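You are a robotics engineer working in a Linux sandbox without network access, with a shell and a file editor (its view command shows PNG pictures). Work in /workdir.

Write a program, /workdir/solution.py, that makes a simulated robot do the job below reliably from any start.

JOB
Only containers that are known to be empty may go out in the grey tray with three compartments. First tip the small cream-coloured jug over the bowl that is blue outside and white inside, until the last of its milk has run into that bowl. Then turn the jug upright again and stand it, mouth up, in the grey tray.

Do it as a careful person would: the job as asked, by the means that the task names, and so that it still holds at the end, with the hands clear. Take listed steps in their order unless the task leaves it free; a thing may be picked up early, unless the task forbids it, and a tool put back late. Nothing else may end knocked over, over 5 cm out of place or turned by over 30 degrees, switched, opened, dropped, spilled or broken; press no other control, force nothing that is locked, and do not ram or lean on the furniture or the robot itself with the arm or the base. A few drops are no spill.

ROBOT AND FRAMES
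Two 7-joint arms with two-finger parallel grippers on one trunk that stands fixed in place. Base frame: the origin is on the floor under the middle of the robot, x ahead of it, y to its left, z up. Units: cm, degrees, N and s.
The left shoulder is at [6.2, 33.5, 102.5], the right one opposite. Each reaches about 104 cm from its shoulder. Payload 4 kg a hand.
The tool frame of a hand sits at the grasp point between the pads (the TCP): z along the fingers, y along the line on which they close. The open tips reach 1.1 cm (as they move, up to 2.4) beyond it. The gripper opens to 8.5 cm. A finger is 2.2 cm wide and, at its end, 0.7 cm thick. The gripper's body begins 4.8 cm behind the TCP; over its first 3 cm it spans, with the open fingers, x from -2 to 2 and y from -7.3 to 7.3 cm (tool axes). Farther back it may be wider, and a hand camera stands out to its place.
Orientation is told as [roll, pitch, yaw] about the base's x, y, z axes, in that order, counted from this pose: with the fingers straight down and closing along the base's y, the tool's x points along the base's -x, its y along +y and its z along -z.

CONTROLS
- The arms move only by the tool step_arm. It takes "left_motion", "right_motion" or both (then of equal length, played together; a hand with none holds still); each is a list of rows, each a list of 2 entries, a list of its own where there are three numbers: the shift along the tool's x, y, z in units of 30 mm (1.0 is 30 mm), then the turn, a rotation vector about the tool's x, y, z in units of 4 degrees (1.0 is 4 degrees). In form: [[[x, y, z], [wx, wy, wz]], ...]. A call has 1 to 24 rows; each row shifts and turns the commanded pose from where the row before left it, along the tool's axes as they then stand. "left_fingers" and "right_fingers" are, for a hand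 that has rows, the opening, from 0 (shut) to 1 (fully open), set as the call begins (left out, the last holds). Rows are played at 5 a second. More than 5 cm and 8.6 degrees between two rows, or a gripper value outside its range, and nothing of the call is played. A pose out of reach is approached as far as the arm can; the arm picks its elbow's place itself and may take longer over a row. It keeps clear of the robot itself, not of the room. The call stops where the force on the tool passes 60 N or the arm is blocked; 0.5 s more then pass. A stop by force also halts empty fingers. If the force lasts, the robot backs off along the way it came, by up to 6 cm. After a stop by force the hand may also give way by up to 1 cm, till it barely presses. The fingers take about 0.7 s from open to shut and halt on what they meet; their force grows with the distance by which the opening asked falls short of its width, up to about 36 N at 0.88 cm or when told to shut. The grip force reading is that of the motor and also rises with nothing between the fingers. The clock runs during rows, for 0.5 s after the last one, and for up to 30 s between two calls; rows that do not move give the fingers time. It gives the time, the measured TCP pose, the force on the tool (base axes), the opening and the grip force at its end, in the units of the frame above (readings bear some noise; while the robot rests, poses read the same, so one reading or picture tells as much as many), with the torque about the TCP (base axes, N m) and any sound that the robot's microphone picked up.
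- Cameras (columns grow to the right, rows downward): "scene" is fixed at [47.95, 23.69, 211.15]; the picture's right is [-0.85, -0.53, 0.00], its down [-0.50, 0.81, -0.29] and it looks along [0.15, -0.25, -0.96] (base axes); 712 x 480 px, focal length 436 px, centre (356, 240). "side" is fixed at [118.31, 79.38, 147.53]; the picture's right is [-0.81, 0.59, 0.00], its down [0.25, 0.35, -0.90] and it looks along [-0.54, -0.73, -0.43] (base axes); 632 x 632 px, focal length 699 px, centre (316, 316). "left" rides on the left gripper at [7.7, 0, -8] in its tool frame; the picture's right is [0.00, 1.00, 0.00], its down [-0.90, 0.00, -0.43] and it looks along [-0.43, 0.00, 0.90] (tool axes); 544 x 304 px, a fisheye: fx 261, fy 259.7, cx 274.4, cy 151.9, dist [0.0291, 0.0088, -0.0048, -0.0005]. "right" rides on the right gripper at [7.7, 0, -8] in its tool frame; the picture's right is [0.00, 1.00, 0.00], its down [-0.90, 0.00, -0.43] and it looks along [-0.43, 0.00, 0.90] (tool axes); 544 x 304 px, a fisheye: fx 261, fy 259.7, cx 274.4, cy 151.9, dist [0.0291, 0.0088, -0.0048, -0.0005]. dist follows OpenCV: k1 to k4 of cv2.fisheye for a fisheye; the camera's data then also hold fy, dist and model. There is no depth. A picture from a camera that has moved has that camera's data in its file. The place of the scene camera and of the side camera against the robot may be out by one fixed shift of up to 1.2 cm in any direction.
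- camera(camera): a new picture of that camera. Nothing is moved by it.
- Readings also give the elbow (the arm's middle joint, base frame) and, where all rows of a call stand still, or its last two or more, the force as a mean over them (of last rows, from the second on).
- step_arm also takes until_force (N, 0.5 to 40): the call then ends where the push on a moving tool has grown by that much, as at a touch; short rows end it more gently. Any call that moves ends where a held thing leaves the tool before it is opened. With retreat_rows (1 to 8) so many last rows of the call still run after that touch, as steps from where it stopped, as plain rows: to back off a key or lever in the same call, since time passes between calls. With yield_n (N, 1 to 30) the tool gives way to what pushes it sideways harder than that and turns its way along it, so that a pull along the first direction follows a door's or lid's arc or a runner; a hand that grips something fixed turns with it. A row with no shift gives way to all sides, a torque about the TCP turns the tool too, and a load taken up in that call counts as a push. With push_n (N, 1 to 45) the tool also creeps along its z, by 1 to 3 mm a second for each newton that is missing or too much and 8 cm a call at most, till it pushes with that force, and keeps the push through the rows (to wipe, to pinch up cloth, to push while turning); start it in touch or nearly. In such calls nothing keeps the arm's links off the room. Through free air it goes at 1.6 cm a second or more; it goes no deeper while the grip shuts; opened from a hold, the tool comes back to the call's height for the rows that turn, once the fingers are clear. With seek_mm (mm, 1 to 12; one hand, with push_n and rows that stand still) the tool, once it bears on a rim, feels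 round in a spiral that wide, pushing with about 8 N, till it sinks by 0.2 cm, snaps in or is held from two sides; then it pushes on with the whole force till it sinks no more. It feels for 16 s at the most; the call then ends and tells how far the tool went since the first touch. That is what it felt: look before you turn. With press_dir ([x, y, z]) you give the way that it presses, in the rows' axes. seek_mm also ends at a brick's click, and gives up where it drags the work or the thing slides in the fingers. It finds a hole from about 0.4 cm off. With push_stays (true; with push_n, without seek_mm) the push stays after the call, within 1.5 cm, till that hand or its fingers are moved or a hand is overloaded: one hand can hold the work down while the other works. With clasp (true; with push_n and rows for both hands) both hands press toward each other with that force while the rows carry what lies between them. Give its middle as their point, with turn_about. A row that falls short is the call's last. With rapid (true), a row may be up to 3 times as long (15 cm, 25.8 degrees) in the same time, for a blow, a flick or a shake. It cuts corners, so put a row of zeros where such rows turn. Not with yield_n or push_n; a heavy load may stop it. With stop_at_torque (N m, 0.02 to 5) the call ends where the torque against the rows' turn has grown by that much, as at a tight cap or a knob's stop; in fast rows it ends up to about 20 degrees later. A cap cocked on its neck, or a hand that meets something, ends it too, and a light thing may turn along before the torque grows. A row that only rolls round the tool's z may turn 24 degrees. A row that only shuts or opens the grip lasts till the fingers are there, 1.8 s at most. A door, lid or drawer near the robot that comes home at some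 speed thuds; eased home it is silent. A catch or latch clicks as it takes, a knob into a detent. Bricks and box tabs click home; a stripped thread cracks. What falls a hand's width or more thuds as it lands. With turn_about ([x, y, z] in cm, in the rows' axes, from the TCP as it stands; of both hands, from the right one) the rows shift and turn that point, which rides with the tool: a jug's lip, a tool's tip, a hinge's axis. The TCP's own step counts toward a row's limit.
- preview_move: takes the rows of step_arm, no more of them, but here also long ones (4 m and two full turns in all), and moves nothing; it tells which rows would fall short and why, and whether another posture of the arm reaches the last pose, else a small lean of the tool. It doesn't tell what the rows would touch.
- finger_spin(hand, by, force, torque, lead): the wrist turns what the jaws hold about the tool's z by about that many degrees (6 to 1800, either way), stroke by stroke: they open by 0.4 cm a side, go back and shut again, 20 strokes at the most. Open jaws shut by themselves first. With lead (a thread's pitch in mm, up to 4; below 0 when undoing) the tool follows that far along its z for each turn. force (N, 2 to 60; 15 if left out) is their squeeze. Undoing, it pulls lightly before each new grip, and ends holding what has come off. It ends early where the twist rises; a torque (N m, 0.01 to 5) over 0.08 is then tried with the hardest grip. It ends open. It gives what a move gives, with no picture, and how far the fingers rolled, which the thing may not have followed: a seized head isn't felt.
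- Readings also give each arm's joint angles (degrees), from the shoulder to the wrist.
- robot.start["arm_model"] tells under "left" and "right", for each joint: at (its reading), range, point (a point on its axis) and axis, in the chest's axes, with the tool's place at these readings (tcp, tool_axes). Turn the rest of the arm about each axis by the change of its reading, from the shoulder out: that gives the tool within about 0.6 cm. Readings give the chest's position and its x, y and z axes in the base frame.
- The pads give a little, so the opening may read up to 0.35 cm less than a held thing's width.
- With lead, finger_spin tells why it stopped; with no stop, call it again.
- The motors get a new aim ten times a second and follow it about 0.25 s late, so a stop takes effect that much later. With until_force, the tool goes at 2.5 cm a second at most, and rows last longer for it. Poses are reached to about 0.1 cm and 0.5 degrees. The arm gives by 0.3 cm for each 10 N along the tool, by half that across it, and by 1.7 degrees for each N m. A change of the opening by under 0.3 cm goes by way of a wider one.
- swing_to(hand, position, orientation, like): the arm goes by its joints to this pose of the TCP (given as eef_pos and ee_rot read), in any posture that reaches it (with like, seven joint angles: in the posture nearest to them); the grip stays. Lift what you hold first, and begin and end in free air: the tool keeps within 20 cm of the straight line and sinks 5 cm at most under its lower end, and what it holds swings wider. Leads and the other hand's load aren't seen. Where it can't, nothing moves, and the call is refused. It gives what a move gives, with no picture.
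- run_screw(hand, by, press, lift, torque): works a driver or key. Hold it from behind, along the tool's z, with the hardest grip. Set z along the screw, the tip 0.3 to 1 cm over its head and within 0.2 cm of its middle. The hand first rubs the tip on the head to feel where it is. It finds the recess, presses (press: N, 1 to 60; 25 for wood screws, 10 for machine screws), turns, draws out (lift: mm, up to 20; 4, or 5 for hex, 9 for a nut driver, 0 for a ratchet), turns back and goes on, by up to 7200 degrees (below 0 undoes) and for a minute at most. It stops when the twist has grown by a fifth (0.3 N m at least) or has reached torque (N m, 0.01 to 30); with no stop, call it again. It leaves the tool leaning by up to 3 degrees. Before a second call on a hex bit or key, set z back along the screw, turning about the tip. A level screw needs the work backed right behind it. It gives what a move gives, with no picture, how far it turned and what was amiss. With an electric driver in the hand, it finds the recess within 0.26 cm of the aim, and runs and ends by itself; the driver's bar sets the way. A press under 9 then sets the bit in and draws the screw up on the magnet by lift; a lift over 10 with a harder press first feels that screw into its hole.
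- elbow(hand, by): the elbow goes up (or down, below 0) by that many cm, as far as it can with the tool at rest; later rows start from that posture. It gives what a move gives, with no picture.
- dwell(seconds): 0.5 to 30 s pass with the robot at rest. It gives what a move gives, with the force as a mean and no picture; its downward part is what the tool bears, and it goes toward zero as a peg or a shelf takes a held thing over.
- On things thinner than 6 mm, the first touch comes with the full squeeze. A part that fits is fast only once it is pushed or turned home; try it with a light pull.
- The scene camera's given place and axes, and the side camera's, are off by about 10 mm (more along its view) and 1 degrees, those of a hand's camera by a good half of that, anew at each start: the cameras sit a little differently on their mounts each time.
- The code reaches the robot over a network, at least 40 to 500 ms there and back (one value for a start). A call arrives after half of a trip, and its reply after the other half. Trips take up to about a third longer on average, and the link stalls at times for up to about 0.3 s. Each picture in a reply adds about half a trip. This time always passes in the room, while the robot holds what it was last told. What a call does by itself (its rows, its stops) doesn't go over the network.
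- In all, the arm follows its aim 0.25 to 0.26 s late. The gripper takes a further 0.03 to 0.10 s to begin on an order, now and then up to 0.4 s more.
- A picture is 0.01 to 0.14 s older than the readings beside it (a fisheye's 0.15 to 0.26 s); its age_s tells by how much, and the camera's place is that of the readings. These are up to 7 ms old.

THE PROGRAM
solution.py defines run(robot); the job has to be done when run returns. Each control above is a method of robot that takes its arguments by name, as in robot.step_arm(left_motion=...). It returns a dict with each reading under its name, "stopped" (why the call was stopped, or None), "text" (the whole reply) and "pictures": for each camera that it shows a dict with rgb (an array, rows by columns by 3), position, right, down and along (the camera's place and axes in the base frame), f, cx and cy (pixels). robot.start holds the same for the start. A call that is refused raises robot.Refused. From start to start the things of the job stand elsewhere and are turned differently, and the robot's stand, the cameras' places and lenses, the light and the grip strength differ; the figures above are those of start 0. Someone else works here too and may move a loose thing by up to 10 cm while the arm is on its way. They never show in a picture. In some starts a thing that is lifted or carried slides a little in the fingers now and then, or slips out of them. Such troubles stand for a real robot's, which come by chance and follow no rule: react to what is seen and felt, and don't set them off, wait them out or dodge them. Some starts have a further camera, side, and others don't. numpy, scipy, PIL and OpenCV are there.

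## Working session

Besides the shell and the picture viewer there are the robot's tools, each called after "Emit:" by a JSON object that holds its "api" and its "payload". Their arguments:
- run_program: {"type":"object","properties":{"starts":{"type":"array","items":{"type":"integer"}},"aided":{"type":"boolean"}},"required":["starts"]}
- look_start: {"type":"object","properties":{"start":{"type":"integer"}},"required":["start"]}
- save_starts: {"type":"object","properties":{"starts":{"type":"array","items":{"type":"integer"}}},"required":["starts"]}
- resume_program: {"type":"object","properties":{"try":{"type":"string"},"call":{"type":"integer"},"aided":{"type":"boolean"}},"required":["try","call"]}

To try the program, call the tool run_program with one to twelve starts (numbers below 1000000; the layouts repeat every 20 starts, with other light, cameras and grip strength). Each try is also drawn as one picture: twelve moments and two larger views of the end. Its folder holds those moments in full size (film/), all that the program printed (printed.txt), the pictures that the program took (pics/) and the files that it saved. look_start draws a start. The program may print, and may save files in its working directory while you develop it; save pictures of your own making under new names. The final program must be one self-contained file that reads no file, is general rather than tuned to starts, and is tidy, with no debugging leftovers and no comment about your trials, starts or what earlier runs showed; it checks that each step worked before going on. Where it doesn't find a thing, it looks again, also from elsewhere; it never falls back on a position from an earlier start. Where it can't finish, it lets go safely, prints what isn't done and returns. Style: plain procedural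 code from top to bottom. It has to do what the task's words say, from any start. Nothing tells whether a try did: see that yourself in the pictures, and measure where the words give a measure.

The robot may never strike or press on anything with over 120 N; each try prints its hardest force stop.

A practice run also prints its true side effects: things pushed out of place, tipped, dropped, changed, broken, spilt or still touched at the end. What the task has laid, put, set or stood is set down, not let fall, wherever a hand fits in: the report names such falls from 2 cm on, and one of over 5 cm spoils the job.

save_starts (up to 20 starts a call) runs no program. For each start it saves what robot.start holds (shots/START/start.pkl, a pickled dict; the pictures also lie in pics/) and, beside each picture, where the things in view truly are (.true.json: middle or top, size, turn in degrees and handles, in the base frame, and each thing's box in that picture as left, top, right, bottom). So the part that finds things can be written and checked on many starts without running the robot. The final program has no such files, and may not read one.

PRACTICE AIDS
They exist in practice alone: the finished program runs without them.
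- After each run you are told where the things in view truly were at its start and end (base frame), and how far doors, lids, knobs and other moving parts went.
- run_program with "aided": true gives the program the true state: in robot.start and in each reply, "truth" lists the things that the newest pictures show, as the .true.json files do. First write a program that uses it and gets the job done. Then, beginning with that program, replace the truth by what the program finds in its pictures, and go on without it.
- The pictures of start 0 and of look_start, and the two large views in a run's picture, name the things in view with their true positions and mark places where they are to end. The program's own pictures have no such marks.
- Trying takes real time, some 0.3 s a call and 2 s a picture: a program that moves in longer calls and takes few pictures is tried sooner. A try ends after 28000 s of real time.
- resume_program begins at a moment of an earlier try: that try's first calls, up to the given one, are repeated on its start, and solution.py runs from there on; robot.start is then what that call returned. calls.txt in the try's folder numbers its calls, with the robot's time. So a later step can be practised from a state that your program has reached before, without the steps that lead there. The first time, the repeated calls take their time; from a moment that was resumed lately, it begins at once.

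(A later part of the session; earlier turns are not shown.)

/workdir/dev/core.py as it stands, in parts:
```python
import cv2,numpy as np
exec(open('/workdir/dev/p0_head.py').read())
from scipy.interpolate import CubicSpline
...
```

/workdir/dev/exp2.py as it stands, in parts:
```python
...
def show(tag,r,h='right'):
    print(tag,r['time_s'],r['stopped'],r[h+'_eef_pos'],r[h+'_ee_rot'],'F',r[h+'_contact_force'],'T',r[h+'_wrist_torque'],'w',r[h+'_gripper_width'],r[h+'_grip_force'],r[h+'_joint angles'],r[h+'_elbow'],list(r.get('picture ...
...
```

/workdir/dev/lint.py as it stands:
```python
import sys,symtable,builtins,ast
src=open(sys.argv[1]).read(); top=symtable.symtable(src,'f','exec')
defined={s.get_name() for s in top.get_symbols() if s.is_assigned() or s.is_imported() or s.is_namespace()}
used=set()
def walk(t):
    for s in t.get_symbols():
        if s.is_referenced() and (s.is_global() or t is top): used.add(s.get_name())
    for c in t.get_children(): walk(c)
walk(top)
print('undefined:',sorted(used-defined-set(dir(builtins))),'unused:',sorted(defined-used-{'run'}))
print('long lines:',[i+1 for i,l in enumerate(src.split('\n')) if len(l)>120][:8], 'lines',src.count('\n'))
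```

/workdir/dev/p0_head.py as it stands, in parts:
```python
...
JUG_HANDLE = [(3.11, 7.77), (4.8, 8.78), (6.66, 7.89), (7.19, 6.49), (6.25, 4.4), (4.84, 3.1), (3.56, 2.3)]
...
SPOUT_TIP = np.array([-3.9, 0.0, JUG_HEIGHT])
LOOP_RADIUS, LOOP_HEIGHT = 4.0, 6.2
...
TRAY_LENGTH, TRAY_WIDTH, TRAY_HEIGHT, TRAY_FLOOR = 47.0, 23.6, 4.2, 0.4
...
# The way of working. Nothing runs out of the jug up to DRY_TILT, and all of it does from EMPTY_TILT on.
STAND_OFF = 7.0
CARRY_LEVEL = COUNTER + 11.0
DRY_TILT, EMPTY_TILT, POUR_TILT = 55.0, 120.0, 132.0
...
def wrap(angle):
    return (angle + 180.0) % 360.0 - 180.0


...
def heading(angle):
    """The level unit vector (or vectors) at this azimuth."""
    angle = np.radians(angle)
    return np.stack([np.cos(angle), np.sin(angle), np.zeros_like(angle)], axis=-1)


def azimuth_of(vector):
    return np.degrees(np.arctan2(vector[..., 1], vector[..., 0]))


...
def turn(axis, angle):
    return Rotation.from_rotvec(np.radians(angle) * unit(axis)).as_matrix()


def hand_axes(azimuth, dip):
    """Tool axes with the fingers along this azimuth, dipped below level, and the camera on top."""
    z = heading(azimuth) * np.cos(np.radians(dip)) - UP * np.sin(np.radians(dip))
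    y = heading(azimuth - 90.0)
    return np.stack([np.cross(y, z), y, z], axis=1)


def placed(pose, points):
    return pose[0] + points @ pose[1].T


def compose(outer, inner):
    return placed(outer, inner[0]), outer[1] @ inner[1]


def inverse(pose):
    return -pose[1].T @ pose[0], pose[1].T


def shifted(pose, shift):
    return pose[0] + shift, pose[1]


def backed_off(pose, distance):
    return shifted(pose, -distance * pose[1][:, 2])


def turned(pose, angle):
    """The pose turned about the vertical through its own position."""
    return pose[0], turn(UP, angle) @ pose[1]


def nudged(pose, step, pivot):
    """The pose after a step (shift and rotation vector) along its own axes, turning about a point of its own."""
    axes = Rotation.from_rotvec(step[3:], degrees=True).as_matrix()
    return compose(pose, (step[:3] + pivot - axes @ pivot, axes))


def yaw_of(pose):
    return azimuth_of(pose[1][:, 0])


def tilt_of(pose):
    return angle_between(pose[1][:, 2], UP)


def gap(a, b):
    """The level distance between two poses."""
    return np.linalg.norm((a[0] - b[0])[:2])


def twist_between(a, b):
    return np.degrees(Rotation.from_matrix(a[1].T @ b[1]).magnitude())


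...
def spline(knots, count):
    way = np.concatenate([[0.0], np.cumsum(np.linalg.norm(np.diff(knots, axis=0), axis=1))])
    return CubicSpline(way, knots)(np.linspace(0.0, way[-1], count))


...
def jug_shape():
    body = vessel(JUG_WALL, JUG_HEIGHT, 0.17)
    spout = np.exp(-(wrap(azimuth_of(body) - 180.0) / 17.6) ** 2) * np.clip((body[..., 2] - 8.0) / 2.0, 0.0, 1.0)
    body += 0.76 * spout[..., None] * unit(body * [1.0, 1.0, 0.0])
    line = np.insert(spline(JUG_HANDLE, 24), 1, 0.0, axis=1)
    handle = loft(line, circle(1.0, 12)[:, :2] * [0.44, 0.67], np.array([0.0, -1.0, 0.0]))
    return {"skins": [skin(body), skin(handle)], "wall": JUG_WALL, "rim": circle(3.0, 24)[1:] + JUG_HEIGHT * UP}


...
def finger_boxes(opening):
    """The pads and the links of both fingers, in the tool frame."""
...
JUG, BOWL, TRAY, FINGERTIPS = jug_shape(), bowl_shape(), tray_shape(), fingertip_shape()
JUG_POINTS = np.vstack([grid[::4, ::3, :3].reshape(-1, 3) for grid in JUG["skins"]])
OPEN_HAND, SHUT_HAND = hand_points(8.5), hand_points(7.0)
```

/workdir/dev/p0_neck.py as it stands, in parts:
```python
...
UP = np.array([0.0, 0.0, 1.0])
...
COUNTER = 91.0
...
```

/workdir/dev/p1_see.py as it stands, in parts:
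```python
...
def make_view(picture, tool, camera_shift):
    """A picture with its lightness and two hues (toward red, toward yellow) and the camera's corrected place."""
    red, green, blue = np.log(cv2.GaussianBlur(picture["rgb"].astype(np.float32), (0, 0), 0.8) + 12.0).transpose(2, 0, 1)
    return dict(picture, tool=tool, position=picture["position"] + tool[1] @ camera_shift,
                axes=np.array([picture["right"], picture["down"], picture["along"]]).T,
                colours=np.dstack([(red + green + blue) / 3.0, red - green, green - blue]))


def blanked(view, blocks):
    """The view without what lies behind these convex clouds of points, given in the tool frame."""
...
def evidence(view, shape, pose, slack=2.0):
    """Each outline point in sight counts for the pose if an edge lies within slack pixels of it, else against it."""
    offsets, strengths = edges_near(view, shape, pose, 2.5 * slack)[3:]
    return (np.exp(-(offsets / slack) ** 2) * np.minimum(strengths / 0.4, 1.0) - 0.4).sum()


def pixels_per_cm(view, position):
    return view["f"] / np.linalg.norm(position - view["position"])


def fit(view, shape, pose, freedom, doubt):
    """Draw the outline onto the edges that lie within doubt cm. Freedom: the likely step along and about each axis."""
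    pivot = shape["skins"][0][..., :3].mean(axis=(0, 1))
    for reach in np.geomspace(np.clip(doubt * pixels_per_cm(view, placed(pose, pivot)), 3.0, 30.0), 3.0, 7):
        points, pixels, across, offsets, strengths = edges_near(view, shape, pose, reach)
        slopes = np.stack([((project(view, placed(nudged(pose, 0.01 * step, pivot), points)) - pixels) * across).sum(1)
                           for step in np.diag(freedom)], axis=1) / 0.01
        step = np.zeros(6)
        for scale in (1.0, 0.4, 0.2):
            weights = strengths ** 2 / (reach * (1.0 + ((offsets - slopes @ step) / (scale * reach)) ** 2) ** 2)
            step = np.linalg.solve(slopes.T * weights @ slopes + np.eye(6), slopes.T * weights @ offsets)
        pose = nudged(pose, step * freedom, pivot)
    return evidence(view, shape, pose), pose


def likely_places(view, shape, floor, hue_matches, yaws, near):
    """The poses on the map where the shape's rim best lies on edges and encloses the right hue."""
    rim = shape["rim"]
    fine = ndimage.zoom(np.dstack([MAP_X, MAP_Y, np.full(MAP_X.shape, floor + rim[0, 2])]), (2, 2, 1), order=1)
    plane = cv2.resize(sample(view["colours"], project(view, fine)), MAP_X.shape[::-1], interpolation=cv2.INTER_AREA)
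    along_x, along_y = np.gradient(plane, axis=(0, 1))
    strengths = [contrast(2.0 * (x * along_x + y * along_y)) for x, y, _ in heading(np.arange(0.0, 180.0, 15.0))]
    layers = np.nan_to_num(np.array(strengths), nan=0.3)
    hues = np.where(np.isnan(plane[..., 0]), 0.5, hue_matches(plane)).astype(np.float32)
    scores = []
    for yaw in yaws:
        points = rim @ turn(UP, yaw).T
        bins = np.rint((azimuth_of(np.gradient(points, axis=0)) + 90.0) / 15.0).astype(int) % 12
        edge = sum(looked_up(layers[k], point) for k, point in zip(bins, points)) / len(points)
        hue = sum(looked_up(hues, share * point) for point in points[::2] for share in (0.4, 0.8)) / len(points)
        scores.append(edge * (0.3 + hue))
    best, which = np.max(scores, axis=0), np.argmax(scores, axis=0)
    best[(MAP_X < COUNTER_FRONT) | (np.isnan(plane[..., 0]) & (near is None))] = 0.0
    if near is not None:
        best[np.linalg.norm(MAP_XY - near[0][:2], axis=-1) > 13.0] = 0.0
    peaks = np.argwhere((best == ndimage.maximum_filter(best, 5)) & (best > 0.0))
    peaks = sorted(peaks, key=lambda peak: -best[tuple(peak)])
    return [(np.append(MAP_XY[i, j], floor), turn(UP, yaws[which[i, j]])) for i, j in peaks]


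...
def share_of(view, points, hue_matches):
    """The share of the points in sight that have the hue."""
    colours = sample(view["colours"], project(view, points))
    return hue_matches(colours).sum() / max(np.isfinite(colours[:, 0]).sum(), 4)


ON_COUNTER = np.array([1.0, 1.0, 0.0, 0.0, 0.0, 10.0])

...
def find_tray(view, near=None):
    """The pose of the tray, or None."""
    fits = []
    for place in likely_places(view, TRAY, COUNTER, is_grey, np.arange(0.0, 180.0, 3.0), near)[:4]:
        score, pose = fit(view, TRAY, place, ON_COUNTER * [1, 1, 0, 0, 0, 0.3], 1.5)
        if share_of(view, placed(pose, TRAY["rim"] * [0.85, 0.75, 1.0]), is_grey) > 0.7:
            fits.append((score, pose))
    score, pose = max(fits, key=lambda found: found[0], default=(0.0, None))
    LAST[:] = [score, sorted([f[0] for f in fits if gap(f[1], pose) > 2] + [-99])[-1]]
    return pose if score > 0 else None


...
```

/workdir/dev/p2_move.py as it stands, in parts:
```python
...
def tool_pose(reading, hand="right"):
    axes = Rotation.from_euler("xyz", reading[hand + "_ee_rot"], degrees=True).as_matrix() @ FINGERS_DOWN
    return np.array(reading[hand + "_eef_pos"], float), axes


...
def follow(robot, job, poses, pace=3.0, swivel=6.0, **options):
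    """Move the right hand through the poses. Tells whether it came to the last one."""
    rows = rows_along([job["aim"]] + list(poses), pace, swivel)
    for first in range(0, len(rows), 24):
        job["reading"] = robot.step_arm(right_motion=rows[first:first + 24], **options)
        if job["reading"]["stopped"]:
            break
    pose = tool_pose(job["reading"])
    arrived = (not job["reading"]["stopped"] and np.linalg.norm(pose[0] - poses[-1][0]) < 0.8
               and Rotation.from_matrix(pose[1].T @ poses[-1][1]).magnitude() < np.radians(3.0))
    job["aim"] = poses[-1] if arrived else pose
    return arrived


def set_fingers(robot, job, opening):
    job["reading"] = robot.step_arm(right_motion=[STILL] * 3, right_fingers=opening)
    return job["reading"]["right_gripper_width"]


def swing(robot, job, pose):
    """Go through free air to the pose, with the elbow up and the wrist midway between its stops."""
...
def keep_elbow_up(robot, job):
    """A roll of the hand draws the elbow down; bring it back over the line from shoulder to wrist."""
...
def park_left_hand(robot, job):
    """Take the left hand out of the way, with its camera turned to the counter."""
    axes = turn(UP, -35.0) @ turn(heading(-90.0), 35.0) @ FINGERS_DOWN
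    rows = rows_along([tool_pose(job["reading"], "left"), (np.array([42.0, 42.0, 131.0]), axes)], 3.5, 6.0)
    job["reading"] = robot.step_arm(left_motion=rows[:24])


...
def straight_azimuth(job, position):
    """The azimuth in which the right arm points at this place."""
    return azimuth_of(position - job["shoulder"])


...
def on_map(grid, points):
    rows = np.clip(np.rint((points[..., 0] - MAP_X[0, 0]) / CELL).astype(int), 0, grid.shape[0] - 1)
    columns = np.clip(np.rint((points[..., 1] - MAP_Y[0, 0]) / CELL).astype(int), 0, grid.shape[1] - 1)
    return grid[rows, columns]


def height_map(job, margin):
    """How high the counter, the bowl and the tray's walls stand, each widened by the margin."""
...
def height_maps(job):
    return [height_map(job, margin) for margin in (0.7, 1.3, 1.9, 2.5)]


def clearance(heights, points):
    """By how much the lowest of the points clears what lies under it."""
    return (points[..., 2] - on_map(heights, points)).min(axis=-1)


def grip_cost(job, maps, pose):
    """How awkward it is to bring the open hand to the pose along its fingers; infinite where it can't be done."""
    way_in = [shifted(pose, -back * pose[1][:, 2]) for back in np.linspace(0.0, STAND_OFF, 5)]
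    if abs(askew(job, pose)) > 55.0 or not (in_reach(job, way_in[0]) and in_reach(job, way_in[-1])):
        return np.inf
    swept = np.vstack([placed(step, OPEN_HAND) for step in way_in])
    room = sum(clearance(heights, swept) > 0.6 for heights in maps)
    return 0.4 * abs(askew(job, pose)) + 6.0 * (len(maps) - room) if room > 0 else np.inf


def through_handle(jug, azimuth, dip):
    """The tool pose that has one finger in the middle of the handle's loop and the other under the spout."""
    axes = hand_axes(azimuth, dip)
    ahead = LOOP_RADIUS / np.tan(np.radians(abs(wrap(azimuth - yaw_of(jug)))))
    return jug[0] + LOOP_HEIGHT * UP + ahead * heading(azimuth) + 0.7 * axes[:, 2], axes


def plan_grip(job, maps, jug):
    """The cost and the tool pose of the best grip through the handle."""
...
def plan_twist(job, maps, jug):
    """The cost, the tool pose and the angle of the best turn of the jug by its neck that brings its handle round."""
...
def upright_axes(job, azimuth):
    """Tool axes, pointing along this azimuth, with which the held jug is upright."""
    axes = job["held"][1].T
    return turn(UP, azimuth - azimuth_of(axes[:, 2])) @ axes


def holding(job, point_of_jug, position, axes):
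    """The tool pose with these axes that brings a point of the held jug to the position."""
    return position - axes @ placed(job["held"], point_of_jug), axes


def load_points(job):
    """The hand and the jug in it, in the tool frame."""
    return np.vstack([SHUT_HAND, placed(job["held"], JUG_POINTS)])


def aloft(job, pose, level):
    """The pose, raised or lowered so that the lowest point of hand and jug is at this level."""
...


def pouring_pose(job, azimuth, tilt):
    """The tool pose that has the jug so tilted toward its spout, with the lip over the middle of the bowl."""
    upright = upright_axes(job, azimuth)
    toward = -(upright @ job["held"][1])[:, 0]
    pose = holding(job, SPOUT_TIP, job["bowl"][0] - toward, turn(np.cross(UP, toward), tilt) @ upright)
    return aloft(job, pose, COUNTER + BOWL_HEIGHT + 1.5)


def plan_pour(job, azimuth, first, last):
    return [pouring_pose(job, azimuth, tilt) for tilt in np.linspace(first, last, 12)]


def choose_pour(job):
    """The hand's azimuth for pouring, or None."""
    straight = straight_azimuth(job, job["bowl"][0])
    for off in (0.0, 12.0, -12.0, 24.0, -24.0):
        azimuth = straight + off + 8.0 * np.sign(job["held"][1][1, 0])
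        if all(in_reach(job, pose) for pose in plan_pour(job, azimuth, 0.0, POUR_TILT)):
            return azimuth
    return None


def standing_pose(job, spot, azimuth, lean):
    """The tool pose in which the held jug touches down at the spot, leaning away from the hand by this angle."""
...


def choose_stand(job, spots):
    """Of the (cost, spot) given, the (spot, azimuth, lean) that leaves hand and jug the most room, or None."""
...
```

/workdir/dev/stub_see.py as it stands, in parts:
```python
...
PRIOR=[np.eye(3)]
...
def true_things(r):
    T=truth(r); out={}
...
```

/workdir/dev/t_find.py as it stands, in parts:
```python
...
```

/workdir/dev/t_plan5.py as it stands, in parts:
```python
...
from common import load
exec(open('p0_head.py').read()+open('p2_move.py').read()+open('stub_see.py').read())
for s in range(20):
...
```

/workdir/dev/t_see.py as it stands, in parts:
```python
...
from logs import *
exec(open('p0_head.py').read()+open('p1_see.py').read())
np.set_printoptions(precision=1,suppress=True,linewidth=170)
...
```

View /tmp/a.png

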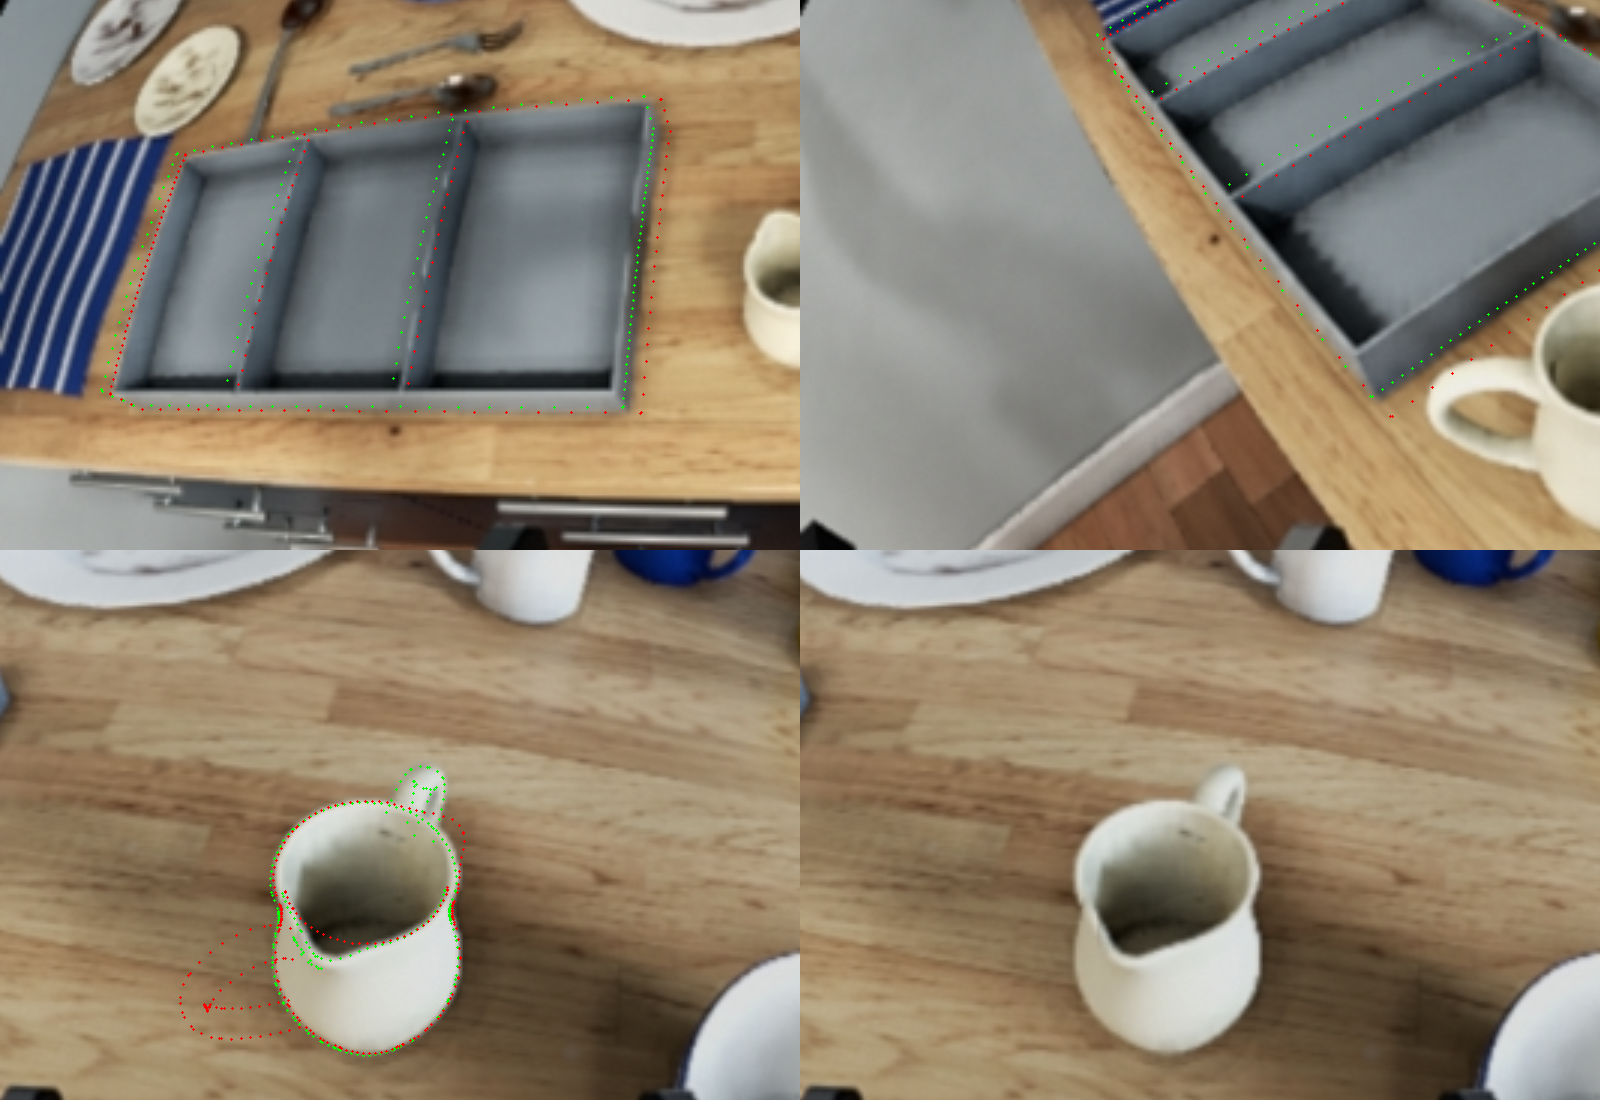

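```bash
cd /workdir/dev; python - <<'EOF'
s=open('p1_see.py').read()
s=s.replace("np.minimum(strengths / 0.4, 1.0) - 0.4).sum()","np.clip(4.0 * strengths - 0.8, 0.0, 1.0) - 0.35).sum()")
s=s.replace('''        score, pose = fit(view, TRAY, place, ON_COUNTER * [1, 1, 0, 0, 0, 0.3], 1.5)
''','''        place = fit(view, TRAY, place, np.array([1.0, 1.0, 0.0, 0.0, 0.0, 3.0]), 1.5)[1]
        score, pose = fit(view, TRAY, place, np.array([1.0, 1.0, 0.3, 0.4, 0.4, 3.0]), 1.0)
        pose = np.append(pose[0][:2], COUNTER), turn(UP, yaw_of(pose))
''')
open('p1_see.py','w').write(s)
EOF
python t_near.py jug > /tmp/j.txt & (python t_near.py tray; python t_near.py bowl | grep dry) > /tmp/b.txt; wait; sed 's/ 0. \]/]/; s/  */ /g' /tmp/b.txt | grep -v -E 'beside|totray|bowl left|dry left'; python - <<'EOF'
import re
R=[]
for l in open('/tmp/j.txt'):
    m=re.search(r'yaw (\S+) \[(.*)\]',l); a=[float(x) for x in m[2].split()]; R.append((round(a[0]-a[2]),l.split()[0],m[1],a))
for r in sorted(R)[:8]: print(r)
print(min(r[3][0] for r in R),max(r[3][1] for r in R),max(abs(float(r[2])) for r in R))
EOF
```

```text
007s0/2survey left d [0.3 0.7] yaw 0.4 [75. 42.5] 1.6
007s1/2survey left d [ 1. -0. 0.] yaw -0.2 [ 75.9 -99. ] 1.5
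007s11/2survey left d [-0.4 1. ] yaw 0.1 [ 73. -11.9] 1.9
007s2/2survey left d [1.6 0.2] yaw -0.0 [85.5 56.9] 1.7
009s11/2survey left d [-0.3 1. ] yaw 0.0 [73.5 24.8] 1.3
009s9/2survey left d [0.2 0.7] yaw 0.1 [69.9 22. ] 1.6
010s10/2survey left d [ 0.7 -0.4 ] yaw 0.2 [76.3 46.8] 1.2
010s11/2survey left d [-0.3 1. ] yaw 0.0 [74.5 25.6] 1.4
010s12/2survey left d [-1.2 0.9 ] yaw 0.1 [ 75.5 -99. ] 1.3
010s18/2survey left d [-0. 0.4 ] yaw 0.1 [76.3 43.5] 1.4
010s2/2survey left d [1.6 0.3] yaw -0.1 [87.5 59.4] 1.5
010s5/2survey left d [ 1.4 -0.2 ] yaw 0.5 [76.6 49. ] 1.6
009s11/0survey right d [-0.1 -0.5 ] yaw -0.1 [ 74.5 -99. ] 1.6
009s11/3view right d [ 0.1 -0.3 ] yaw -0.3 [65.1 44.6] 1.4
009s11/5view right d [-0.1 -0.3 ] yaw -0.2 [21.9 19.4] 1.5
009s9/0survey right d [-0.4 0.5 ] yaw 0.3 [ 80.4 -99. ] 1.6
009s9/3view right d [-0.2 0.4 ] yaw 0.1 [35.8 27. ] 1.5
010s10/0survey right d [-0.2 -0.7 ] yaw -0.5 [91.7 40.9] 1.5
010s10/3view right d [ 0.9 -0. ] yaw -0.9 [46.7 5.7] 1.7
010s11/0survey right d [-0.2 -0.7 ] yaw -0.2 [ 74.8 -99. ] 1.9
010s11/3view right d [ 0.1 -0.2 ] yaw -0.1 [53.2 44.6] 1.4
010s11/7view right d [ 0.2 -1.2 ] yaw -0.2 [ 49.8 -99. ] 1.6
010s12/0survey right d [0.4 0. ] yaw -0.4 [77. 32.2] 1.7
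010s12/3view right d [0.5 0.2] yaw -0.2 [35.7 15.6] 1.7
010s18/0survey right d [-0.1 -0.1 ] yaw -0.0 [91.8 27.9] 1.5
010s18/3view right d [ 0. -0. 0.] yaw -0.1 [49.1 35.8] 1.6
010s18/7view right d [ 0. -0.1 ] yaw -0.0 [50.3 36.2] 1.5
010s2/0survey right d [0. 0.3] yaw -0.4 [63.9 37.4] 1.6
010s2/3view right d [ 0.2 -5. ] yaw -0.3 [23. 22.3] 1.2
010s5/0survey right d [-0.1 0.1 ] yaw -0.6 [73. 32.2] 1.6
010s5/3view right d [0.2 0.2] yaw -0.6 [ 20.6 -99. ] 1.6
009s11/13dry d [ 0.1 -0.3 ] yaw 0.0 [12. 3.6] 0.2
009s9/11dry d [0.2 0.1] yaw 0.0 [ 11.6 -99. ] 0.3
010s10/10dry d [-0.2 0. ] yaw 0.0 [ 12.7 -99. ] 0.3
010s11/14dry d [-0.2 -0. ] yaw 0.0 [12.6 0.7] 0.3
010s12/10dry d [0.1 0. ] yaw 0.0 [19.4 -6.2] 0.4
010s18/14dry d [ 0. -0. 0.] yaw 0.0 [ 10.7 -99. ] 0.2
010s2/10dry d [0.1 0. ] yaw 0.0 [ 11.8 -99. ] 0.3
010s5/10dry d [-0. 0. 0.] yaw 0.0 [12.7 -7.9] 0.3
(3, '010s18/3view', '0.3', [91.7, 12.7, 88.3])
(16, '007s11/28view', '0.5', [110.2, -14.5, 94.0])
(17, '010s18/4pre', '0.4', [72.7, -8.8, 55.8])
(18, '007s11/20pre', '0.2', [105.2, -4.9, 87.1])
(18, '007s2/3view', '-0.1', [120.4, 16.0, 102.8])
(19, '007s11/29pre', '-0.2', [90.9, -99.0, 71.5])
(20, '007s1/3view', '-0.8', [91.4, 13.7, 71.6])
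(20, '007s1/4pre', '-0.5', [81.8, -4.4, 61.6])
70.0 26.0 1.9
```

```bash
cd /workdir/dev; python - <<'EOF'
s=open('p0_head.py').read()
s=s.replace("spline(JUG_HANDLE, 24)","spline(JUG_HANDLE, 44)")
s=s.replace('''JUG_POINTS = np.vstack''','''JUG_BODY = dict(JUG, skins=JUG["skins"][:1])
JUG_TOP = dict(JUG, skins=[JUG["skins"][0][:, 17:], JUG["skins"][1][:20]])
JUG_POINTS = np.vstack''')
open('p0_head.py','w').write(s)
s=open('p1_see.py').read()
s=s[:s.index("ON_COUNTER = ")]
s=s.replace("def likely_places(view, shape, floor, hue_matches, yaws, near):","def likely_places(view, shape, hue_matches, yaws, near):").replace("floor + rim[0, 2]","COUNTER + rim[0, 2]").replace("MAP_XY[i, j], floor)","MAP_XY[i, j], COUNTER)")
s=s.replace('''    red, green, blue = np.log(cv2.GaussianBlur(picture["rgb"].astype(np.float32), (0, 0), 0.8) + 12.0).transpose(2, 0, 1)
''','''    smooth = cv2.GaussianBlur(picture["rgb"].astype(np.float32), (0, 0), 0.8)
    red, green, blue = np.log(smooth + 12.0).transpose(2, 0, 1)
''')
s=s.replace('''    pivot = shape["skins"][0][..., :3].mean(axis=(0, 1))
''','''    pivot, freedom = shape["skins"][0][..., :3].mean(axis=(0, 1)), np.array(freedom, float)
''')
s+='''def best_of(fits, least):
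    """Of the (evidence, pose) given, the best pose; None if its evidence is less than this."""
    score, pose = max(fits, key=lambda found: found[0], default=(0.0, None))
    return pose if score >= least else None


def find_jug(view, near=None):
    """The pose of the jug where it stands upright, or None."""
    fits, yaws = [], np.arange(0.0, 360.0, 6.0)
    for place in likely_places(view, JUG, is_cream, [0.0], near)[:10 if near is None else 4]:
        score, place = fit(view, JUG_BODY, place, [1, 1, 0, 0, 0, 0], 0.8)
        if score > 10.0 and share_of(view, placed(place, JUG_POINTS), is_cream) > 0.5:
            slack = max(0.25 * pixels_per_cm(view, place[0]), 2.0)
            scores = np.array([evidence(view, JUG, turned(place, yaw), slack) for yaw in yaws])
            scores[scores < ndimage.maximum_filter1d(scores, 5, mode="wrap")] = -np.inf
            fits += [fit(view, JUG, turned(place, yaw), [1, 1, 0, 0, 0, 10], 0.6) for yaw in yaws[scores.argsort()[-3:]]]
    return best_of(fits, 60.0)


def find_bowl(view, near=None):
    """The pose of the bowl, or None. Unless it is sought near its last place, its blue outside must show."""
    fits = []
    for place in likely_places(view, BOWL, is_white, [0.0], near)[:8 if near is None else 3]:
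        score, pose = fit(view, BOWL, place, [1, 1, 0, 0, 0, 0], 1.0)
        side = heading(azimuth_of(view["position"] - pose[0]) + np.linspace(-40.0, 40.0, 9))
        if (share_of(view, placed(pose, BOWL["rim"] * [0.8, 0.8, 1.0]), is_white) > 0.6
                and (near is not None or share_of(view, pose[0] + 7.07 * side + 5.0 * UP, is_blue) > 0.5)):
            fits.append((score, pose))
    return best_of(fits, 20.0 if near is None else 7.0)


def find_tray(view, near=None):
    """The pose of the tray, or None. The fit may tilt it a little, to make up for the camera's own tilt."""
    fits = []
    for place in likely_places(view, TRAY, is_grey, np.arange(0.0, 180.0, 3.0), near)[:4]:
        place = fit(view, TRAY, place, [1, 1, 0, 0, 0, 3], 1.5)[1]
        score, pose = fit(view, TRAY, place, [1, 1, 0.3, 0.4, 0.4, 3], 1.0)
        if share_of(view, placed(pose, TRAY["rim"] * [0.85, 0.75, 1.0]), is_grey) > 0.6:
            fits.append((score, (np.append(pose[0][:2], COUNTER), turn(UP, yaw_of(pose)))))
    return best_of(fits, 45.0)


def find_held_jug(view, held):
    """The pose of the jug between the fingers, in the tool frame, sought about the one given; or None."""
    starts = [nudged(held, np.array([0.0, 0.0, -slide, pitch, 0.0, 0.0]), LOOP_HEIGHT * UP)
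              for slide in (0.0, 0.8) for pitch in (0.0, 10.0, -10.0, 20.0, -20.0)]
    fits = [fit(view, JUG_TOP, compose(view["tool"], start), [0.3, 0.4, 0.4, 6, 4, 6], 0.9) for start in starts]
    pose = best_of(fits, 25.0)
    return None if pose is None else compose(inverse(view["tool"]), pose)


def find_camera_shift(view):
    """How far the camera sits from its stated place, in the tool frame, as the open fingertips show; or None."""
    starts = [shifted(view["tool"], view["tool"][1] @ [x, y, z])
              for x in (-0.7, 0.0, 0.7) for y in (-0.4, 0.4) for z in (-0.6, 0.6)]
    pose = best_of([fit(view, FINGERTIPS, start, [0.5, 0.5, 0.5, 0, 0, 0], 0.7) for start in starts], 10.0)
    return None if pose is None else view["tool"][1].T @ (view["tool"][0] - pose[0])


FINDERS = {"jug": find_jug, "bowl": find_bowl, "tray": find_tray}


'''
open('p1_see.py','w').write(s)

s=open('p2_move.py').read()
s=s.replace('''    arrived = (not job["reading"]["stopped"] and np.linalg.norm(pose[0] - poses[-1][0]) < 0.8
               and Rotation.from_matrix(pose[1].T @ poses[-1][1]).magnitude() < np.radians(3.0))
''','''    arrived = (not job["reading"]["stopped"] and np.linalg.norm(pose[0] - poses[-1][0]) < 0.8
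               and twist_between(pose, poses[-1]) < 3.0)
''')
s=s.replace("way_in = [shifted(pose, -back * pose[1][:, 2]) for back","way_in = [backed_off(pose, back) for back")
old=s[s.index("def pouring_pose"):s.index("def choose_pour")]
new='''def plan_pour(job, azimuth, first, last):
    """Tool poses that tilt the jug toward its spout, with the lip low over the middle of the bowl."""
    heights, upright, poses = height_map(job, 3.0), upright_axes(job, azimuth), []
    toward = -(upright @ job["held"][1])[:, 0]
    for tilt in np.linspace(first, last, 12):
        pose = holding(job, SPOUT_TIP, job["bowl"][0] - toward, turn(np.cross(UP, toward), tilt) @ upright)
        poses.append(shifted(pose, (1.5 - clearance(heights, placed(pose, load_points(job)))) * UP))
    return poses


'''
s=s.replace(old,new)
s+='''

def spots_on_counter(job):
    """Places on the counter round the one where the jug was taken from, each with a cost."""
    spots = [np.array([x, y, COUNTER]) for x in np.arange(72.0, 91.0, 3.0) for y in np.arange(-45.0, 6.0, 3.0)]
    spots = [spot for spot in spots + [job["jug"][0]] if on_map(height_map(job, 3.0), spot) == COUNTER]
    return [(np.linalg.norm(spot - job["jug"][0]), spot) for spot in spots]


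'''
open('p2_move.py','w').write(s)
EOF
cat > p3_main.py <<'EOF'
# ---------------------------------------------------------------- looking

def look(robot, job, hand="right"):
    """A view from that hand's camera, taken at rest."""
    job["reading"] = robot.dwell(seconds=0.5)
    picture = robot.camera(camera=hand)["pictures"][hand]
    return make_view(picture, tool_pose(job["reading"], hand), job["camera_shift"] if hand == "right" else np.zeros(3))


def past_hand(job, view):
    """The right camera's view without the fingers and the jug between them."""
    jug = [] if job["held"] is None else [placed(job["held"], grid[..., :3].reshape(-1, 3)) for grid in JUG["skins"]]
    return blanked(view, finger_boxes(job["reading"]["right_gripper_width"]) + jug)


def calibrate_camera(robot, job):
    """Learn where the right camera truly sits, from two looks at the fingertips over the counter that agree."""
    shifts = []
    for y in (-24.0, -14.0, -4.0, -34.0):
        swing(robot, job, (np.array([66.0, y, 122.0]), hand_axes(0.0, 30.0)))
        shift = find_camera_shift(look(robot, job))
        if shift is not None:
            alike = [earlier for earlier in shifts if np.linalg.norm(shift - earlier) < 0.3]
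            if alike:
                job["camera_shift"] = (shift + alike[0]) / 2.0
                return
            shifts.append(shift)


def survey(robot, job, names):
    """Find these things anew, from one vantage after another. Tells whether all were found."""
    missing = list(names)
    for position, azimuth in VANTAGES:
        if job["held"] is None:
            swing(robot, job, (np.array(position), hand_axes(azimuth, 30.0)))
        else:
            follow(robot, job, [(np.array(position), upright_axes(job, azimuth))])
        view = past_hand(job, look(robot, job))
        found = {name: FINDERS[name](view) for name in missing}
        job.update({name: pose for name, pose in found.items() if pose is not None})
        missing = [name for name in missing if found[name] is None]
        if not missing:
            return True
    print("Cannot find the " + " or the ".join(missing) + ".")
    return False


def align_left_camera(robot, job):
    """Note by how much the left camera misplaces the tray that the right one has just found."""
    seen = find_tray(look(robot, job, "left"), job["tray"])
    if seen is not None and gap(seen, job["tray"]) < 3.0:
        job["left_error"] = seen[0] - job["tray"][0]


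def watch_tray(robot, job):
    """Bring the tray's place up to date with the left camera. Tells whether it was seen."""
    seen = find_tray(look(robot, job, "left"), job["tray"])
    if seen is not None:
        job["tray"] = shifted(seen, -job["left_error"])
    return seen is not None


def jug_stays(job, view, leeway):
    """Bring the standing jug's pose up to date. Tells whether it was seen within leeway cm of the last one."""
    before, seen = job["jug"], find_jug(past_hand(job, view), job["jug"])
    if seen is not None:
        job["jug"] = seen
    return seen is not None and gap(seen, before) < leeway and twist_between(seen, before) < 12.0


def still_held(job, view):
    """Bring the jug's pose in the hand up to date. Tells whether it is still there."""
    if job["reading"]["right_gripper_width"] < 2.0:
        job["held"] = None
    else:
        job["held"] = find_held_jug(view, job["held"]) or job["held"]
    return job["held"] is not None


def stands_in_tray(job):
    return on_map(height_map(job, 1.0), job["jug"][0]) == COUNTER + TRAY_FLOOR


# ---------------------------------------------------------------- the steps

def overlooking(jug, azimuth):
    """A tool pose behind and above the jug, with the jug in the middle of the picture."""
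    return jug[0] - 13.0 * heading(azimuth) + 21.0 * UP, hand_axes(azimuth, 32.0)


def withdraw(robot, job, distance):
    """Draw the open hand back along its fingers, then up."""
    pose = backed_off(job["aim"], distance)
    follow(robot, job, [pose], pace=0.8)
    follow(robot, job, [shifted(backed_off(pose, 3.0), 10.0 * UP)])


def close_in(robot, job, grip):
    """Bring the open fingers round the jug to the grip pose, and shut them. If that fails, the hand ends clear."""
    grip_of_jug = compose(inverse(job["jug"]), grip)
    if not (follow(robot, job, [backed_off(grip, STAND_OFF)]) and jug_stays(job, look(robot, job), 1.0)):
        withdraw(robot, job, 1.0)
        return False
    grip = compose(job["jug"], grip_of_jug)
    if follow(robot, job, [backed_off(grip, STAND_OFF), grip], pace=1.0, until_force=8.0):
        view = look(robot, job)
        held = find_held_jug(view, inverse(grip_of_jug))
        if held is not None and np.linalg.norm(placed(compose(grip_of_jug, held), SPOUT_TIP) - SPOUT_TIP) < 1.5:
            if 5.5 < set_fingers(robot, job, 0.0) < 7.8:
                return True
            set_fingers(robot, job, 1.0)
    withdraw(robot, job, STAND_OFF)
    return False


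def turn_jug(robot, job, maps):
    """Take the jug by its neck and turn it where it stands, so that a finger can reach through its handle."""
    cost, grip, angle = plan_twist(job, maps, job["jug"])
    if cost < np.inf and close_in(robot, job, grip):
        follow(robot, job, [turned(job["aim"], angle)], swivel=5.0)
        set_fingers(robot, job, 1.0)
        withdraw(robot, job, STAND_OFF)


def take_jug(robot, job):
    """Grip the jug through its handle and lift it, or else turn it for the next attempt. Tells whether it is held."""
    cost, grip = plan_grip(job, height_maps(job), job["jug"])
    azimuth = azimuth_of(grip[1][:, 2]) if cost < AWKWARD else straight_azimuth(job, job["jug"][0])
    swing(robot, job, overlooking(job["jug"], azimuth))
    watch_tray(robot, job)
    view = look(robot, job)
    job["bowl"] = find_bowl(past_hand(job, view), job["bowl"]) or job["bowl"]
    if not jug_stays(job, view, 2.5):
        return False
    maps = height_maps(job)
    cost, grip = plan_grip(job, maps, job["jug"])
    if cost > AWKWARD:
        turn_jug(robot, job, maps)
        return False
    if not close_in(robot, job, grip):
        return False
    job["held"] = compose(inverse(job["aim"]), job["jug"])
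    follow(robot, job, [aloft(job, job["aim"], CARRY_LEVEL)], pace=1.5)
    return still_held(job, look(robot, job))


def tip_back(robot, job, azimuth, tilt):
    """From this tilt, turn the jug upright over the bowl and raise it for carrying."""
    poses = plan_pour(job, azimuth, tilt, 0.0)
    follow(robot, job, poses[:-1] + [aloft(job, poses[-1], CARRY_LEVEL)], pace=2.0, swivel=7.0)
    keep_elbow_up(robot, job)


def aim_at_bowl(robot, job):
    """Bring the lip over the bowl, tilted so far that the bowl shows but no milk runs. Gives the azimuth, or None."""
    for _ in range(4):
        azimuth = choose_pour(job)
        if azimuth is None:
            return None
        poses = plan_pour(job, azimuth, 0.0, DRY_TILT)
        follow(robot, job, [aloft(job, poses[0], CARRY_LEVEL)], pace=2.5)
        arrived = follow(robot, job, poses[2:], pace=2.0, swivel=7.0)
        view = look(robot, job)
        if not still_held(job, view):
            return None
        seen = find_bowl(past_hand(job, view), job["bowl"])
        if arrived and seen is not None and gap(seen, job["bowl"]) < 2.0:
            job["bowl"] = seen
            return azimuth
        tip_back(robot, job, azimuth, DRY_TILT)
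        if not survey(robot, job, ["bowl"]):
            return None
    return None


def pour(robot, job):
    """Tip the jug over the bowl till it is empty, and turn it upright again. Tells whether it was emptied."""
    azimuth = aim_at_bowl(robot, job)
    if azimuth is None:
        return False
    tilt, emptied = DRY_TILT, False
    for _ in range(3):
        keep_elbow_up(robot, job)
        follow(robot, job, plan_pour(job, azimuth, tilt, POUR_TILT), pace=1.0, swivel=3.0)
        robot.dwell(seconds=3.0)
        view = look(robot, job)
        if not still_held(job, view):
            return False
        tilt = tilt_of(compose(view["tool"], job["held"]))
        emptied = tilt >= EMPTY_TILT
        if emptied:
            break
    tip_back(robot, job, azimuth, tilt)
    return emptied


def let_go(robot, job, azimuth):
    """Open the fingers, centre the one in the handle's loop and draw it out."""
    set_fingers(robot, job, 1.0)
    view = look(robot, job)
    jug = compose(view["tool"], find_held_jug(view, job["held"]) or job["held"])
    jug = placed(jug, LOOP_HEIGHT * UP) - LOOP_HEIGHT * UP, turn(UP, yaw_of(jug))
    job["held"] = None
    follow(robot, job, [through_handle(jug, azimuth, max(tilt_of(job["aim"]) - 90.0, 22.0))], pace=0.8)
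    withdraw(robot, job, STAND_OFF)


def set_down(robot, job, spots_for):
    """Stand the held jug on one of the spots, feeling for the ground, and let go of it."""
    for _ in range(6):
        stand = choose_stand(job, spots_for(job))
        if stand is None:
            return
        goal = standing_pose(job, *stand)
        follow(robot, job, [aloft(job, job["aim"], CARRY_LEVEL), aloft(job, goal, CARRY_LEVEL)], pace=2.5)
        follow(robot, job, [shifted(goal, 5.5 * UP)], pace=1.5)
        before = job["tray"]
        if not (watch_tray(robot, job) or survey(robot, job, ["tray"])) or not still_held(job, look(robot, job)):
            return
        goal = standing_pose(job, *stand)
        if gap(job["tray"], before) > 1.0 or twist_between(job["tray"], before) > 3.0 or gap(job["aim"], goal) > 4.0:
            continue
        follow(robot, job, [shifted(goal, 5.0 * UP)], pace=1.0)
        follow(robot, job, [shifted(goal, -1.0 * UP)], pace=0.3, until_force=3.0)
        if job["aim"][0][2] < goal[0][2] + 1.5:
            let_go(robot, job, stand[1])
            return


def run(robot):
    start = robot.start
    job = {"reading": start, "aim": tool_pose(start), "held": None, "camera_shift": np.zeros(3),
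           "left_error": np.zeros(3),
           "shoulder": np.array(start["chest position"]) + start["arm_model"]["right"]["point"][1]}
    emptied = done = False
    try:
        park_left_hand(robot, job)
        calibrate_camera(robot, job)
        for _ in range(8):
            if not survey(robot, job, FINDERS):
                break
            done = emptied and stands_in_tray(job)
            if done:
                break
            align_left_camera(robot, job)
            if take_jug(robot, job):
                emptied = emptied or pour(robot, job)
            if emptied and job["held"] is not None:
                set_down(robot, job, spots_in_tray)
            if job["held"] is not None:
                set_down(robot, job, spots_on_counter)
            if job["held"] is not None:
                break
            set_fingers(robot, job, 1.0)
    except robot.Refused as refusal:
        print("A call was refused:", refusal)
    if done:
        print("Done: the milk is in the bowl and the jug stands in the tray.")
    else:
        print("Not done: " + ("" if emptied else "the jug is not emptied, and ") + "the jug does not stand in the tray.")
EOF
python - <<'EOF'
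s=open('/workdir/dev/p0_head.py').read()
s=s.replace('''STAND_OFF = 7.0
''','''VANTAGES = [((47.0, -14.0, 121.0), 0.0), ((50.0, -30.0, 116.0), -25.0), ((50.0, 0.0, 116.0), 25.0),
            ((50.0, -30.0, 116.0), 15.0), ((58.0, -10.0, 128.0), -15.0)]
STAND_OFF, AWKWARD = 7.0, 40.0
''')
open('/workdir/dev/p0_head.py','w').write(s)
EOF
cat > shadow.py <<'EOF'


# ---- dev harness
import pickle,io,contextlib,time
LOG=[];NOW={}
EOF
sed -n '/^def truth/,/^def snap/p' stub_see.py | sed '$d' >> shadow.py
cat >> shadow.py <<'EOF'
class Proxy:
    def __init__(s,r): s.r=r; s.start=r.start; s.Refused=r.Refused
    def __getattr__(s,n):
        def call(**k):
            try: out=getattr(s.r,n)(**k)
            except s.Refused as e: print('  REFUSED',n,str(e)[:150]); raise
            if n=='camera':
                j=NOW['job']; r=j['reading']; cam=k['camera']
                if j['held'] is not None: PRIOR[0]=j['aim'][1]@j['held'][1]
                NOW['T']=T=true_things(out) if 'truth' in out else {}
                p=dict(out['pictures'][cam]); p['rgb']=cv2.imencode('.png',np.ascontiguousarray(p['rgb']))[1]
                LOG.append(dict(tag=NOW['stack'][-1],cam=cam,pic=p,things=T,tool=tool_pose(r,cam),width=r['right_gripper_width'],t=r['time_s'],shift=j['camera_shift'],held=j['held'],job={k:j.get(k) for k in FINDERS},force=r['right_contact_force']))
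                print(' %d %s t=%.0f w=%.2f g=%.0f q=%s ez=%.0f fz=%.2f'%(len(LOG)-1,cam,r['time_s'],r['right_gripper_width'],r['right_grip_force'],np.round(r['right_joint angles']).astype(int),r['right_elbow'][2],r['right_contact_force'][2]))
                for k_ in T:
                    if k_ in NOW['last'] and (k_!='jug' or not NOW.get('touched')) and gap(T[k_],NOW['last'][k_])>1.0: print('MOVED',k_,np.round(T[k_][0]-NOW['last'][k_][0],1),round(wrap(yaw_of(T[k_])-yaw_of(NOW['last'][k_]))))
                NOW['last'].update(T); NOW['touched']=r['right_gripper_width']<8
            else:
                if out.get('stopped'): print('  STOP',n,out['stopped'][:100])
                if n=='dwell' and k['seconds']>1: print('  weight',out['right_contact_force'])
            return out
        return call
def traced(name):
    f=globals()[name]
    def g(*a,**k):
        for x in a:
            if isinstance(x,dict) and 'aim' in x: NOW['job']=x
        NOW['stack'].append(name); print('>'*(len(NOW['stack'])-1),name)
        r=f(*a,**k); NOW['stack'].pop(); print('<'*len(NOW['stack']),name,r); return r
    globals()[name]=g
for n_ in 'calibrate_camera survey close_in turn_jug take_jug aim_at_bowl pour let_go set_down'.split(): traced(n_)
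best_of0=best_of
def best_of(fits,least):
    o=sorted(fits,key=lambda f:-f[0]); NOW['sc']='none' if not o else '%.0f/%.0f/%.0f'%(o[0][0],max([f[0] for f in o if gap(f[1],o[0][1])>2]+[-99]),max([f[0] for f in o if gap(f[1],o[0][1])<2 and twist_between(f[1],o[0][1])>8]+[-99]))
    return best_of0(fits,least)
def shadowed(name,key):
    f=globals()[name]
    def g(view,*a):
        p=f(view,*a); t=NOW['T'].get(key); e=''
        if name=='find_camera_shift': e=None if p is None else np.round(p,2)
        elif p is None: e='NONE'
        elif t is None: e='at %s yaw %.0f'%(np.round(p[0],1),yaw_of(p))
        elif name=='find_held_jug':
            w=compose(view['tool'],p); e='err %s %s  tilt %.0f tcp %s'%(np.round(view['tool'][1].T@(placed(w,6.2*UP)-placed(t,6.2*UP)),2),np.round(Rotation.from_matrix(t[1].T@w[1]).as_rotvec(degrees=True)).astype(int),tilt_of(t),np.round(compose(inverse(t),view['tool'])[0],1))
        else: e='err %s %.0f'%(np.round((p[0]-t[0])[:2],2),{'jug':wrap(yaw_of(p)-yaw_of(t)),'bowl':0,'tray':wrap(2*(yaw_of(p)-yaw_of(t)))/2}[key])
        print('   ',name,NOW['sc'],e); return p
    globals()[name]=g
    if key in FINDERS and name!='find_held_jug': FINDERS[key]=g
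for a_ in (('find_jug','jug'),('find_bowl','bowl'),('find_tray','tray'),('find_held_jug','jug'),('find_camera_shift','')): shadowed(*a_)
follow0=follow
def follow(robot,job,poses,**k):
    ok=follow0(robot,job,poses,**k)
    if not ok: print('  SHORT',np.round(job['aim'][0]-poses[-1][0],1),round(twist_between(job['aim'],poses[-1])),np.round(job['reading']['right_joint angles']).astype(int))
    return ok
run0=run
def run(robot):
    buf=io.StringIO(); NOW.update(stack=['run'],last={},T={})
    try:
        with contextlib.redirect_stdout(buf): run0(Proxy(robot))
    finally:
        open('notes.txt','w').write(buf.getvalue()); pickle.dump(LOG,open('log.pkl','wb')); print(buf.getvalue().splitlines()[-1])
EOF
cat > build.sh <<'EOF'
#!/bin/bash
cd /workdir/dev
python - "$@" <<'PY'
import sys
s='\n\n\n'.join(open(f).read().strip('\n') for f in ('p0_head.py','p1_see.py','p2_move.py','p3_main.py'))+'\n'
open('clean.py','w').write(s)
open('../solution.py','w').write(s+''.join(open(f).read() for f in sys.argv[1:]))
PY
python lint.py clean.py
EOF
bash build.sh shadow.py; wc -l clean.py; cat t_plan5.py
```

```text
undefined: [] unused: []
long lines: [392, 947] lines 947
947 clean.py
import time
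from common import load
exec(open('p0_head.py').read()+open('p2_move.py').read()+open('stub_see.py').read())
for s in range(20):
    d,T=load(s); job=true_things({'truth':list(T.values())}); job['shoulder']=np.array([6.27,-33.47,102.48])
    t=time.time(); g=plan_grip(job,height_maps(job),job['jug']); t1=time.time()-t
    if g[0]>40:
        t=time.time(); _,p,a=plan_twist(job,height_maps(job),job['jug']); print(s,'twist',job['jug'][0],round(yaw_of(job['jug'])),p and (round(askew(job,p)),round(tilt_of(p)-90),round(wrap(azimuth_of(p[1][:,2])-yaw_of(job['jug']))),a),round(time.time()-t,2))
        job['jug']=turned(job['jug'],a); g=plan_grip(job,height_maps(job),job['jug'])
    job['aim']=g[1]; job['held']=compose(inverse(g[1]),job['jug'])
    az=choose_pour(job); out=[]
    for pitch in (0,20,27):
        job['held']=compose((np.zeros(3),turn(np.array([0,1.,0]),-pitch)),compose(inverse(g[1]),job['jug']))
        t=time.time(); pl=choose_stand(job,spots_in_tray(job)); t3=time.time()-t
        out.append(pl and (np.round(pl[0]-job['tray'][0])[:2].tolist(),round(pl[1]),round(pl[2]),round(tilt_of(standing_pose(job,*pl))-90)))
    print(s,'grasp',round(g[0]),round(wrap(azimuth_of(g[1][1][:,2])-yaw_of(job['jug']))),round(askew(job,g[1])),round(tilt_of(g[1])-90),'pour',round(az-straight_azimuth(job,job['bowl'][0])),out,round(t3,1))
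```

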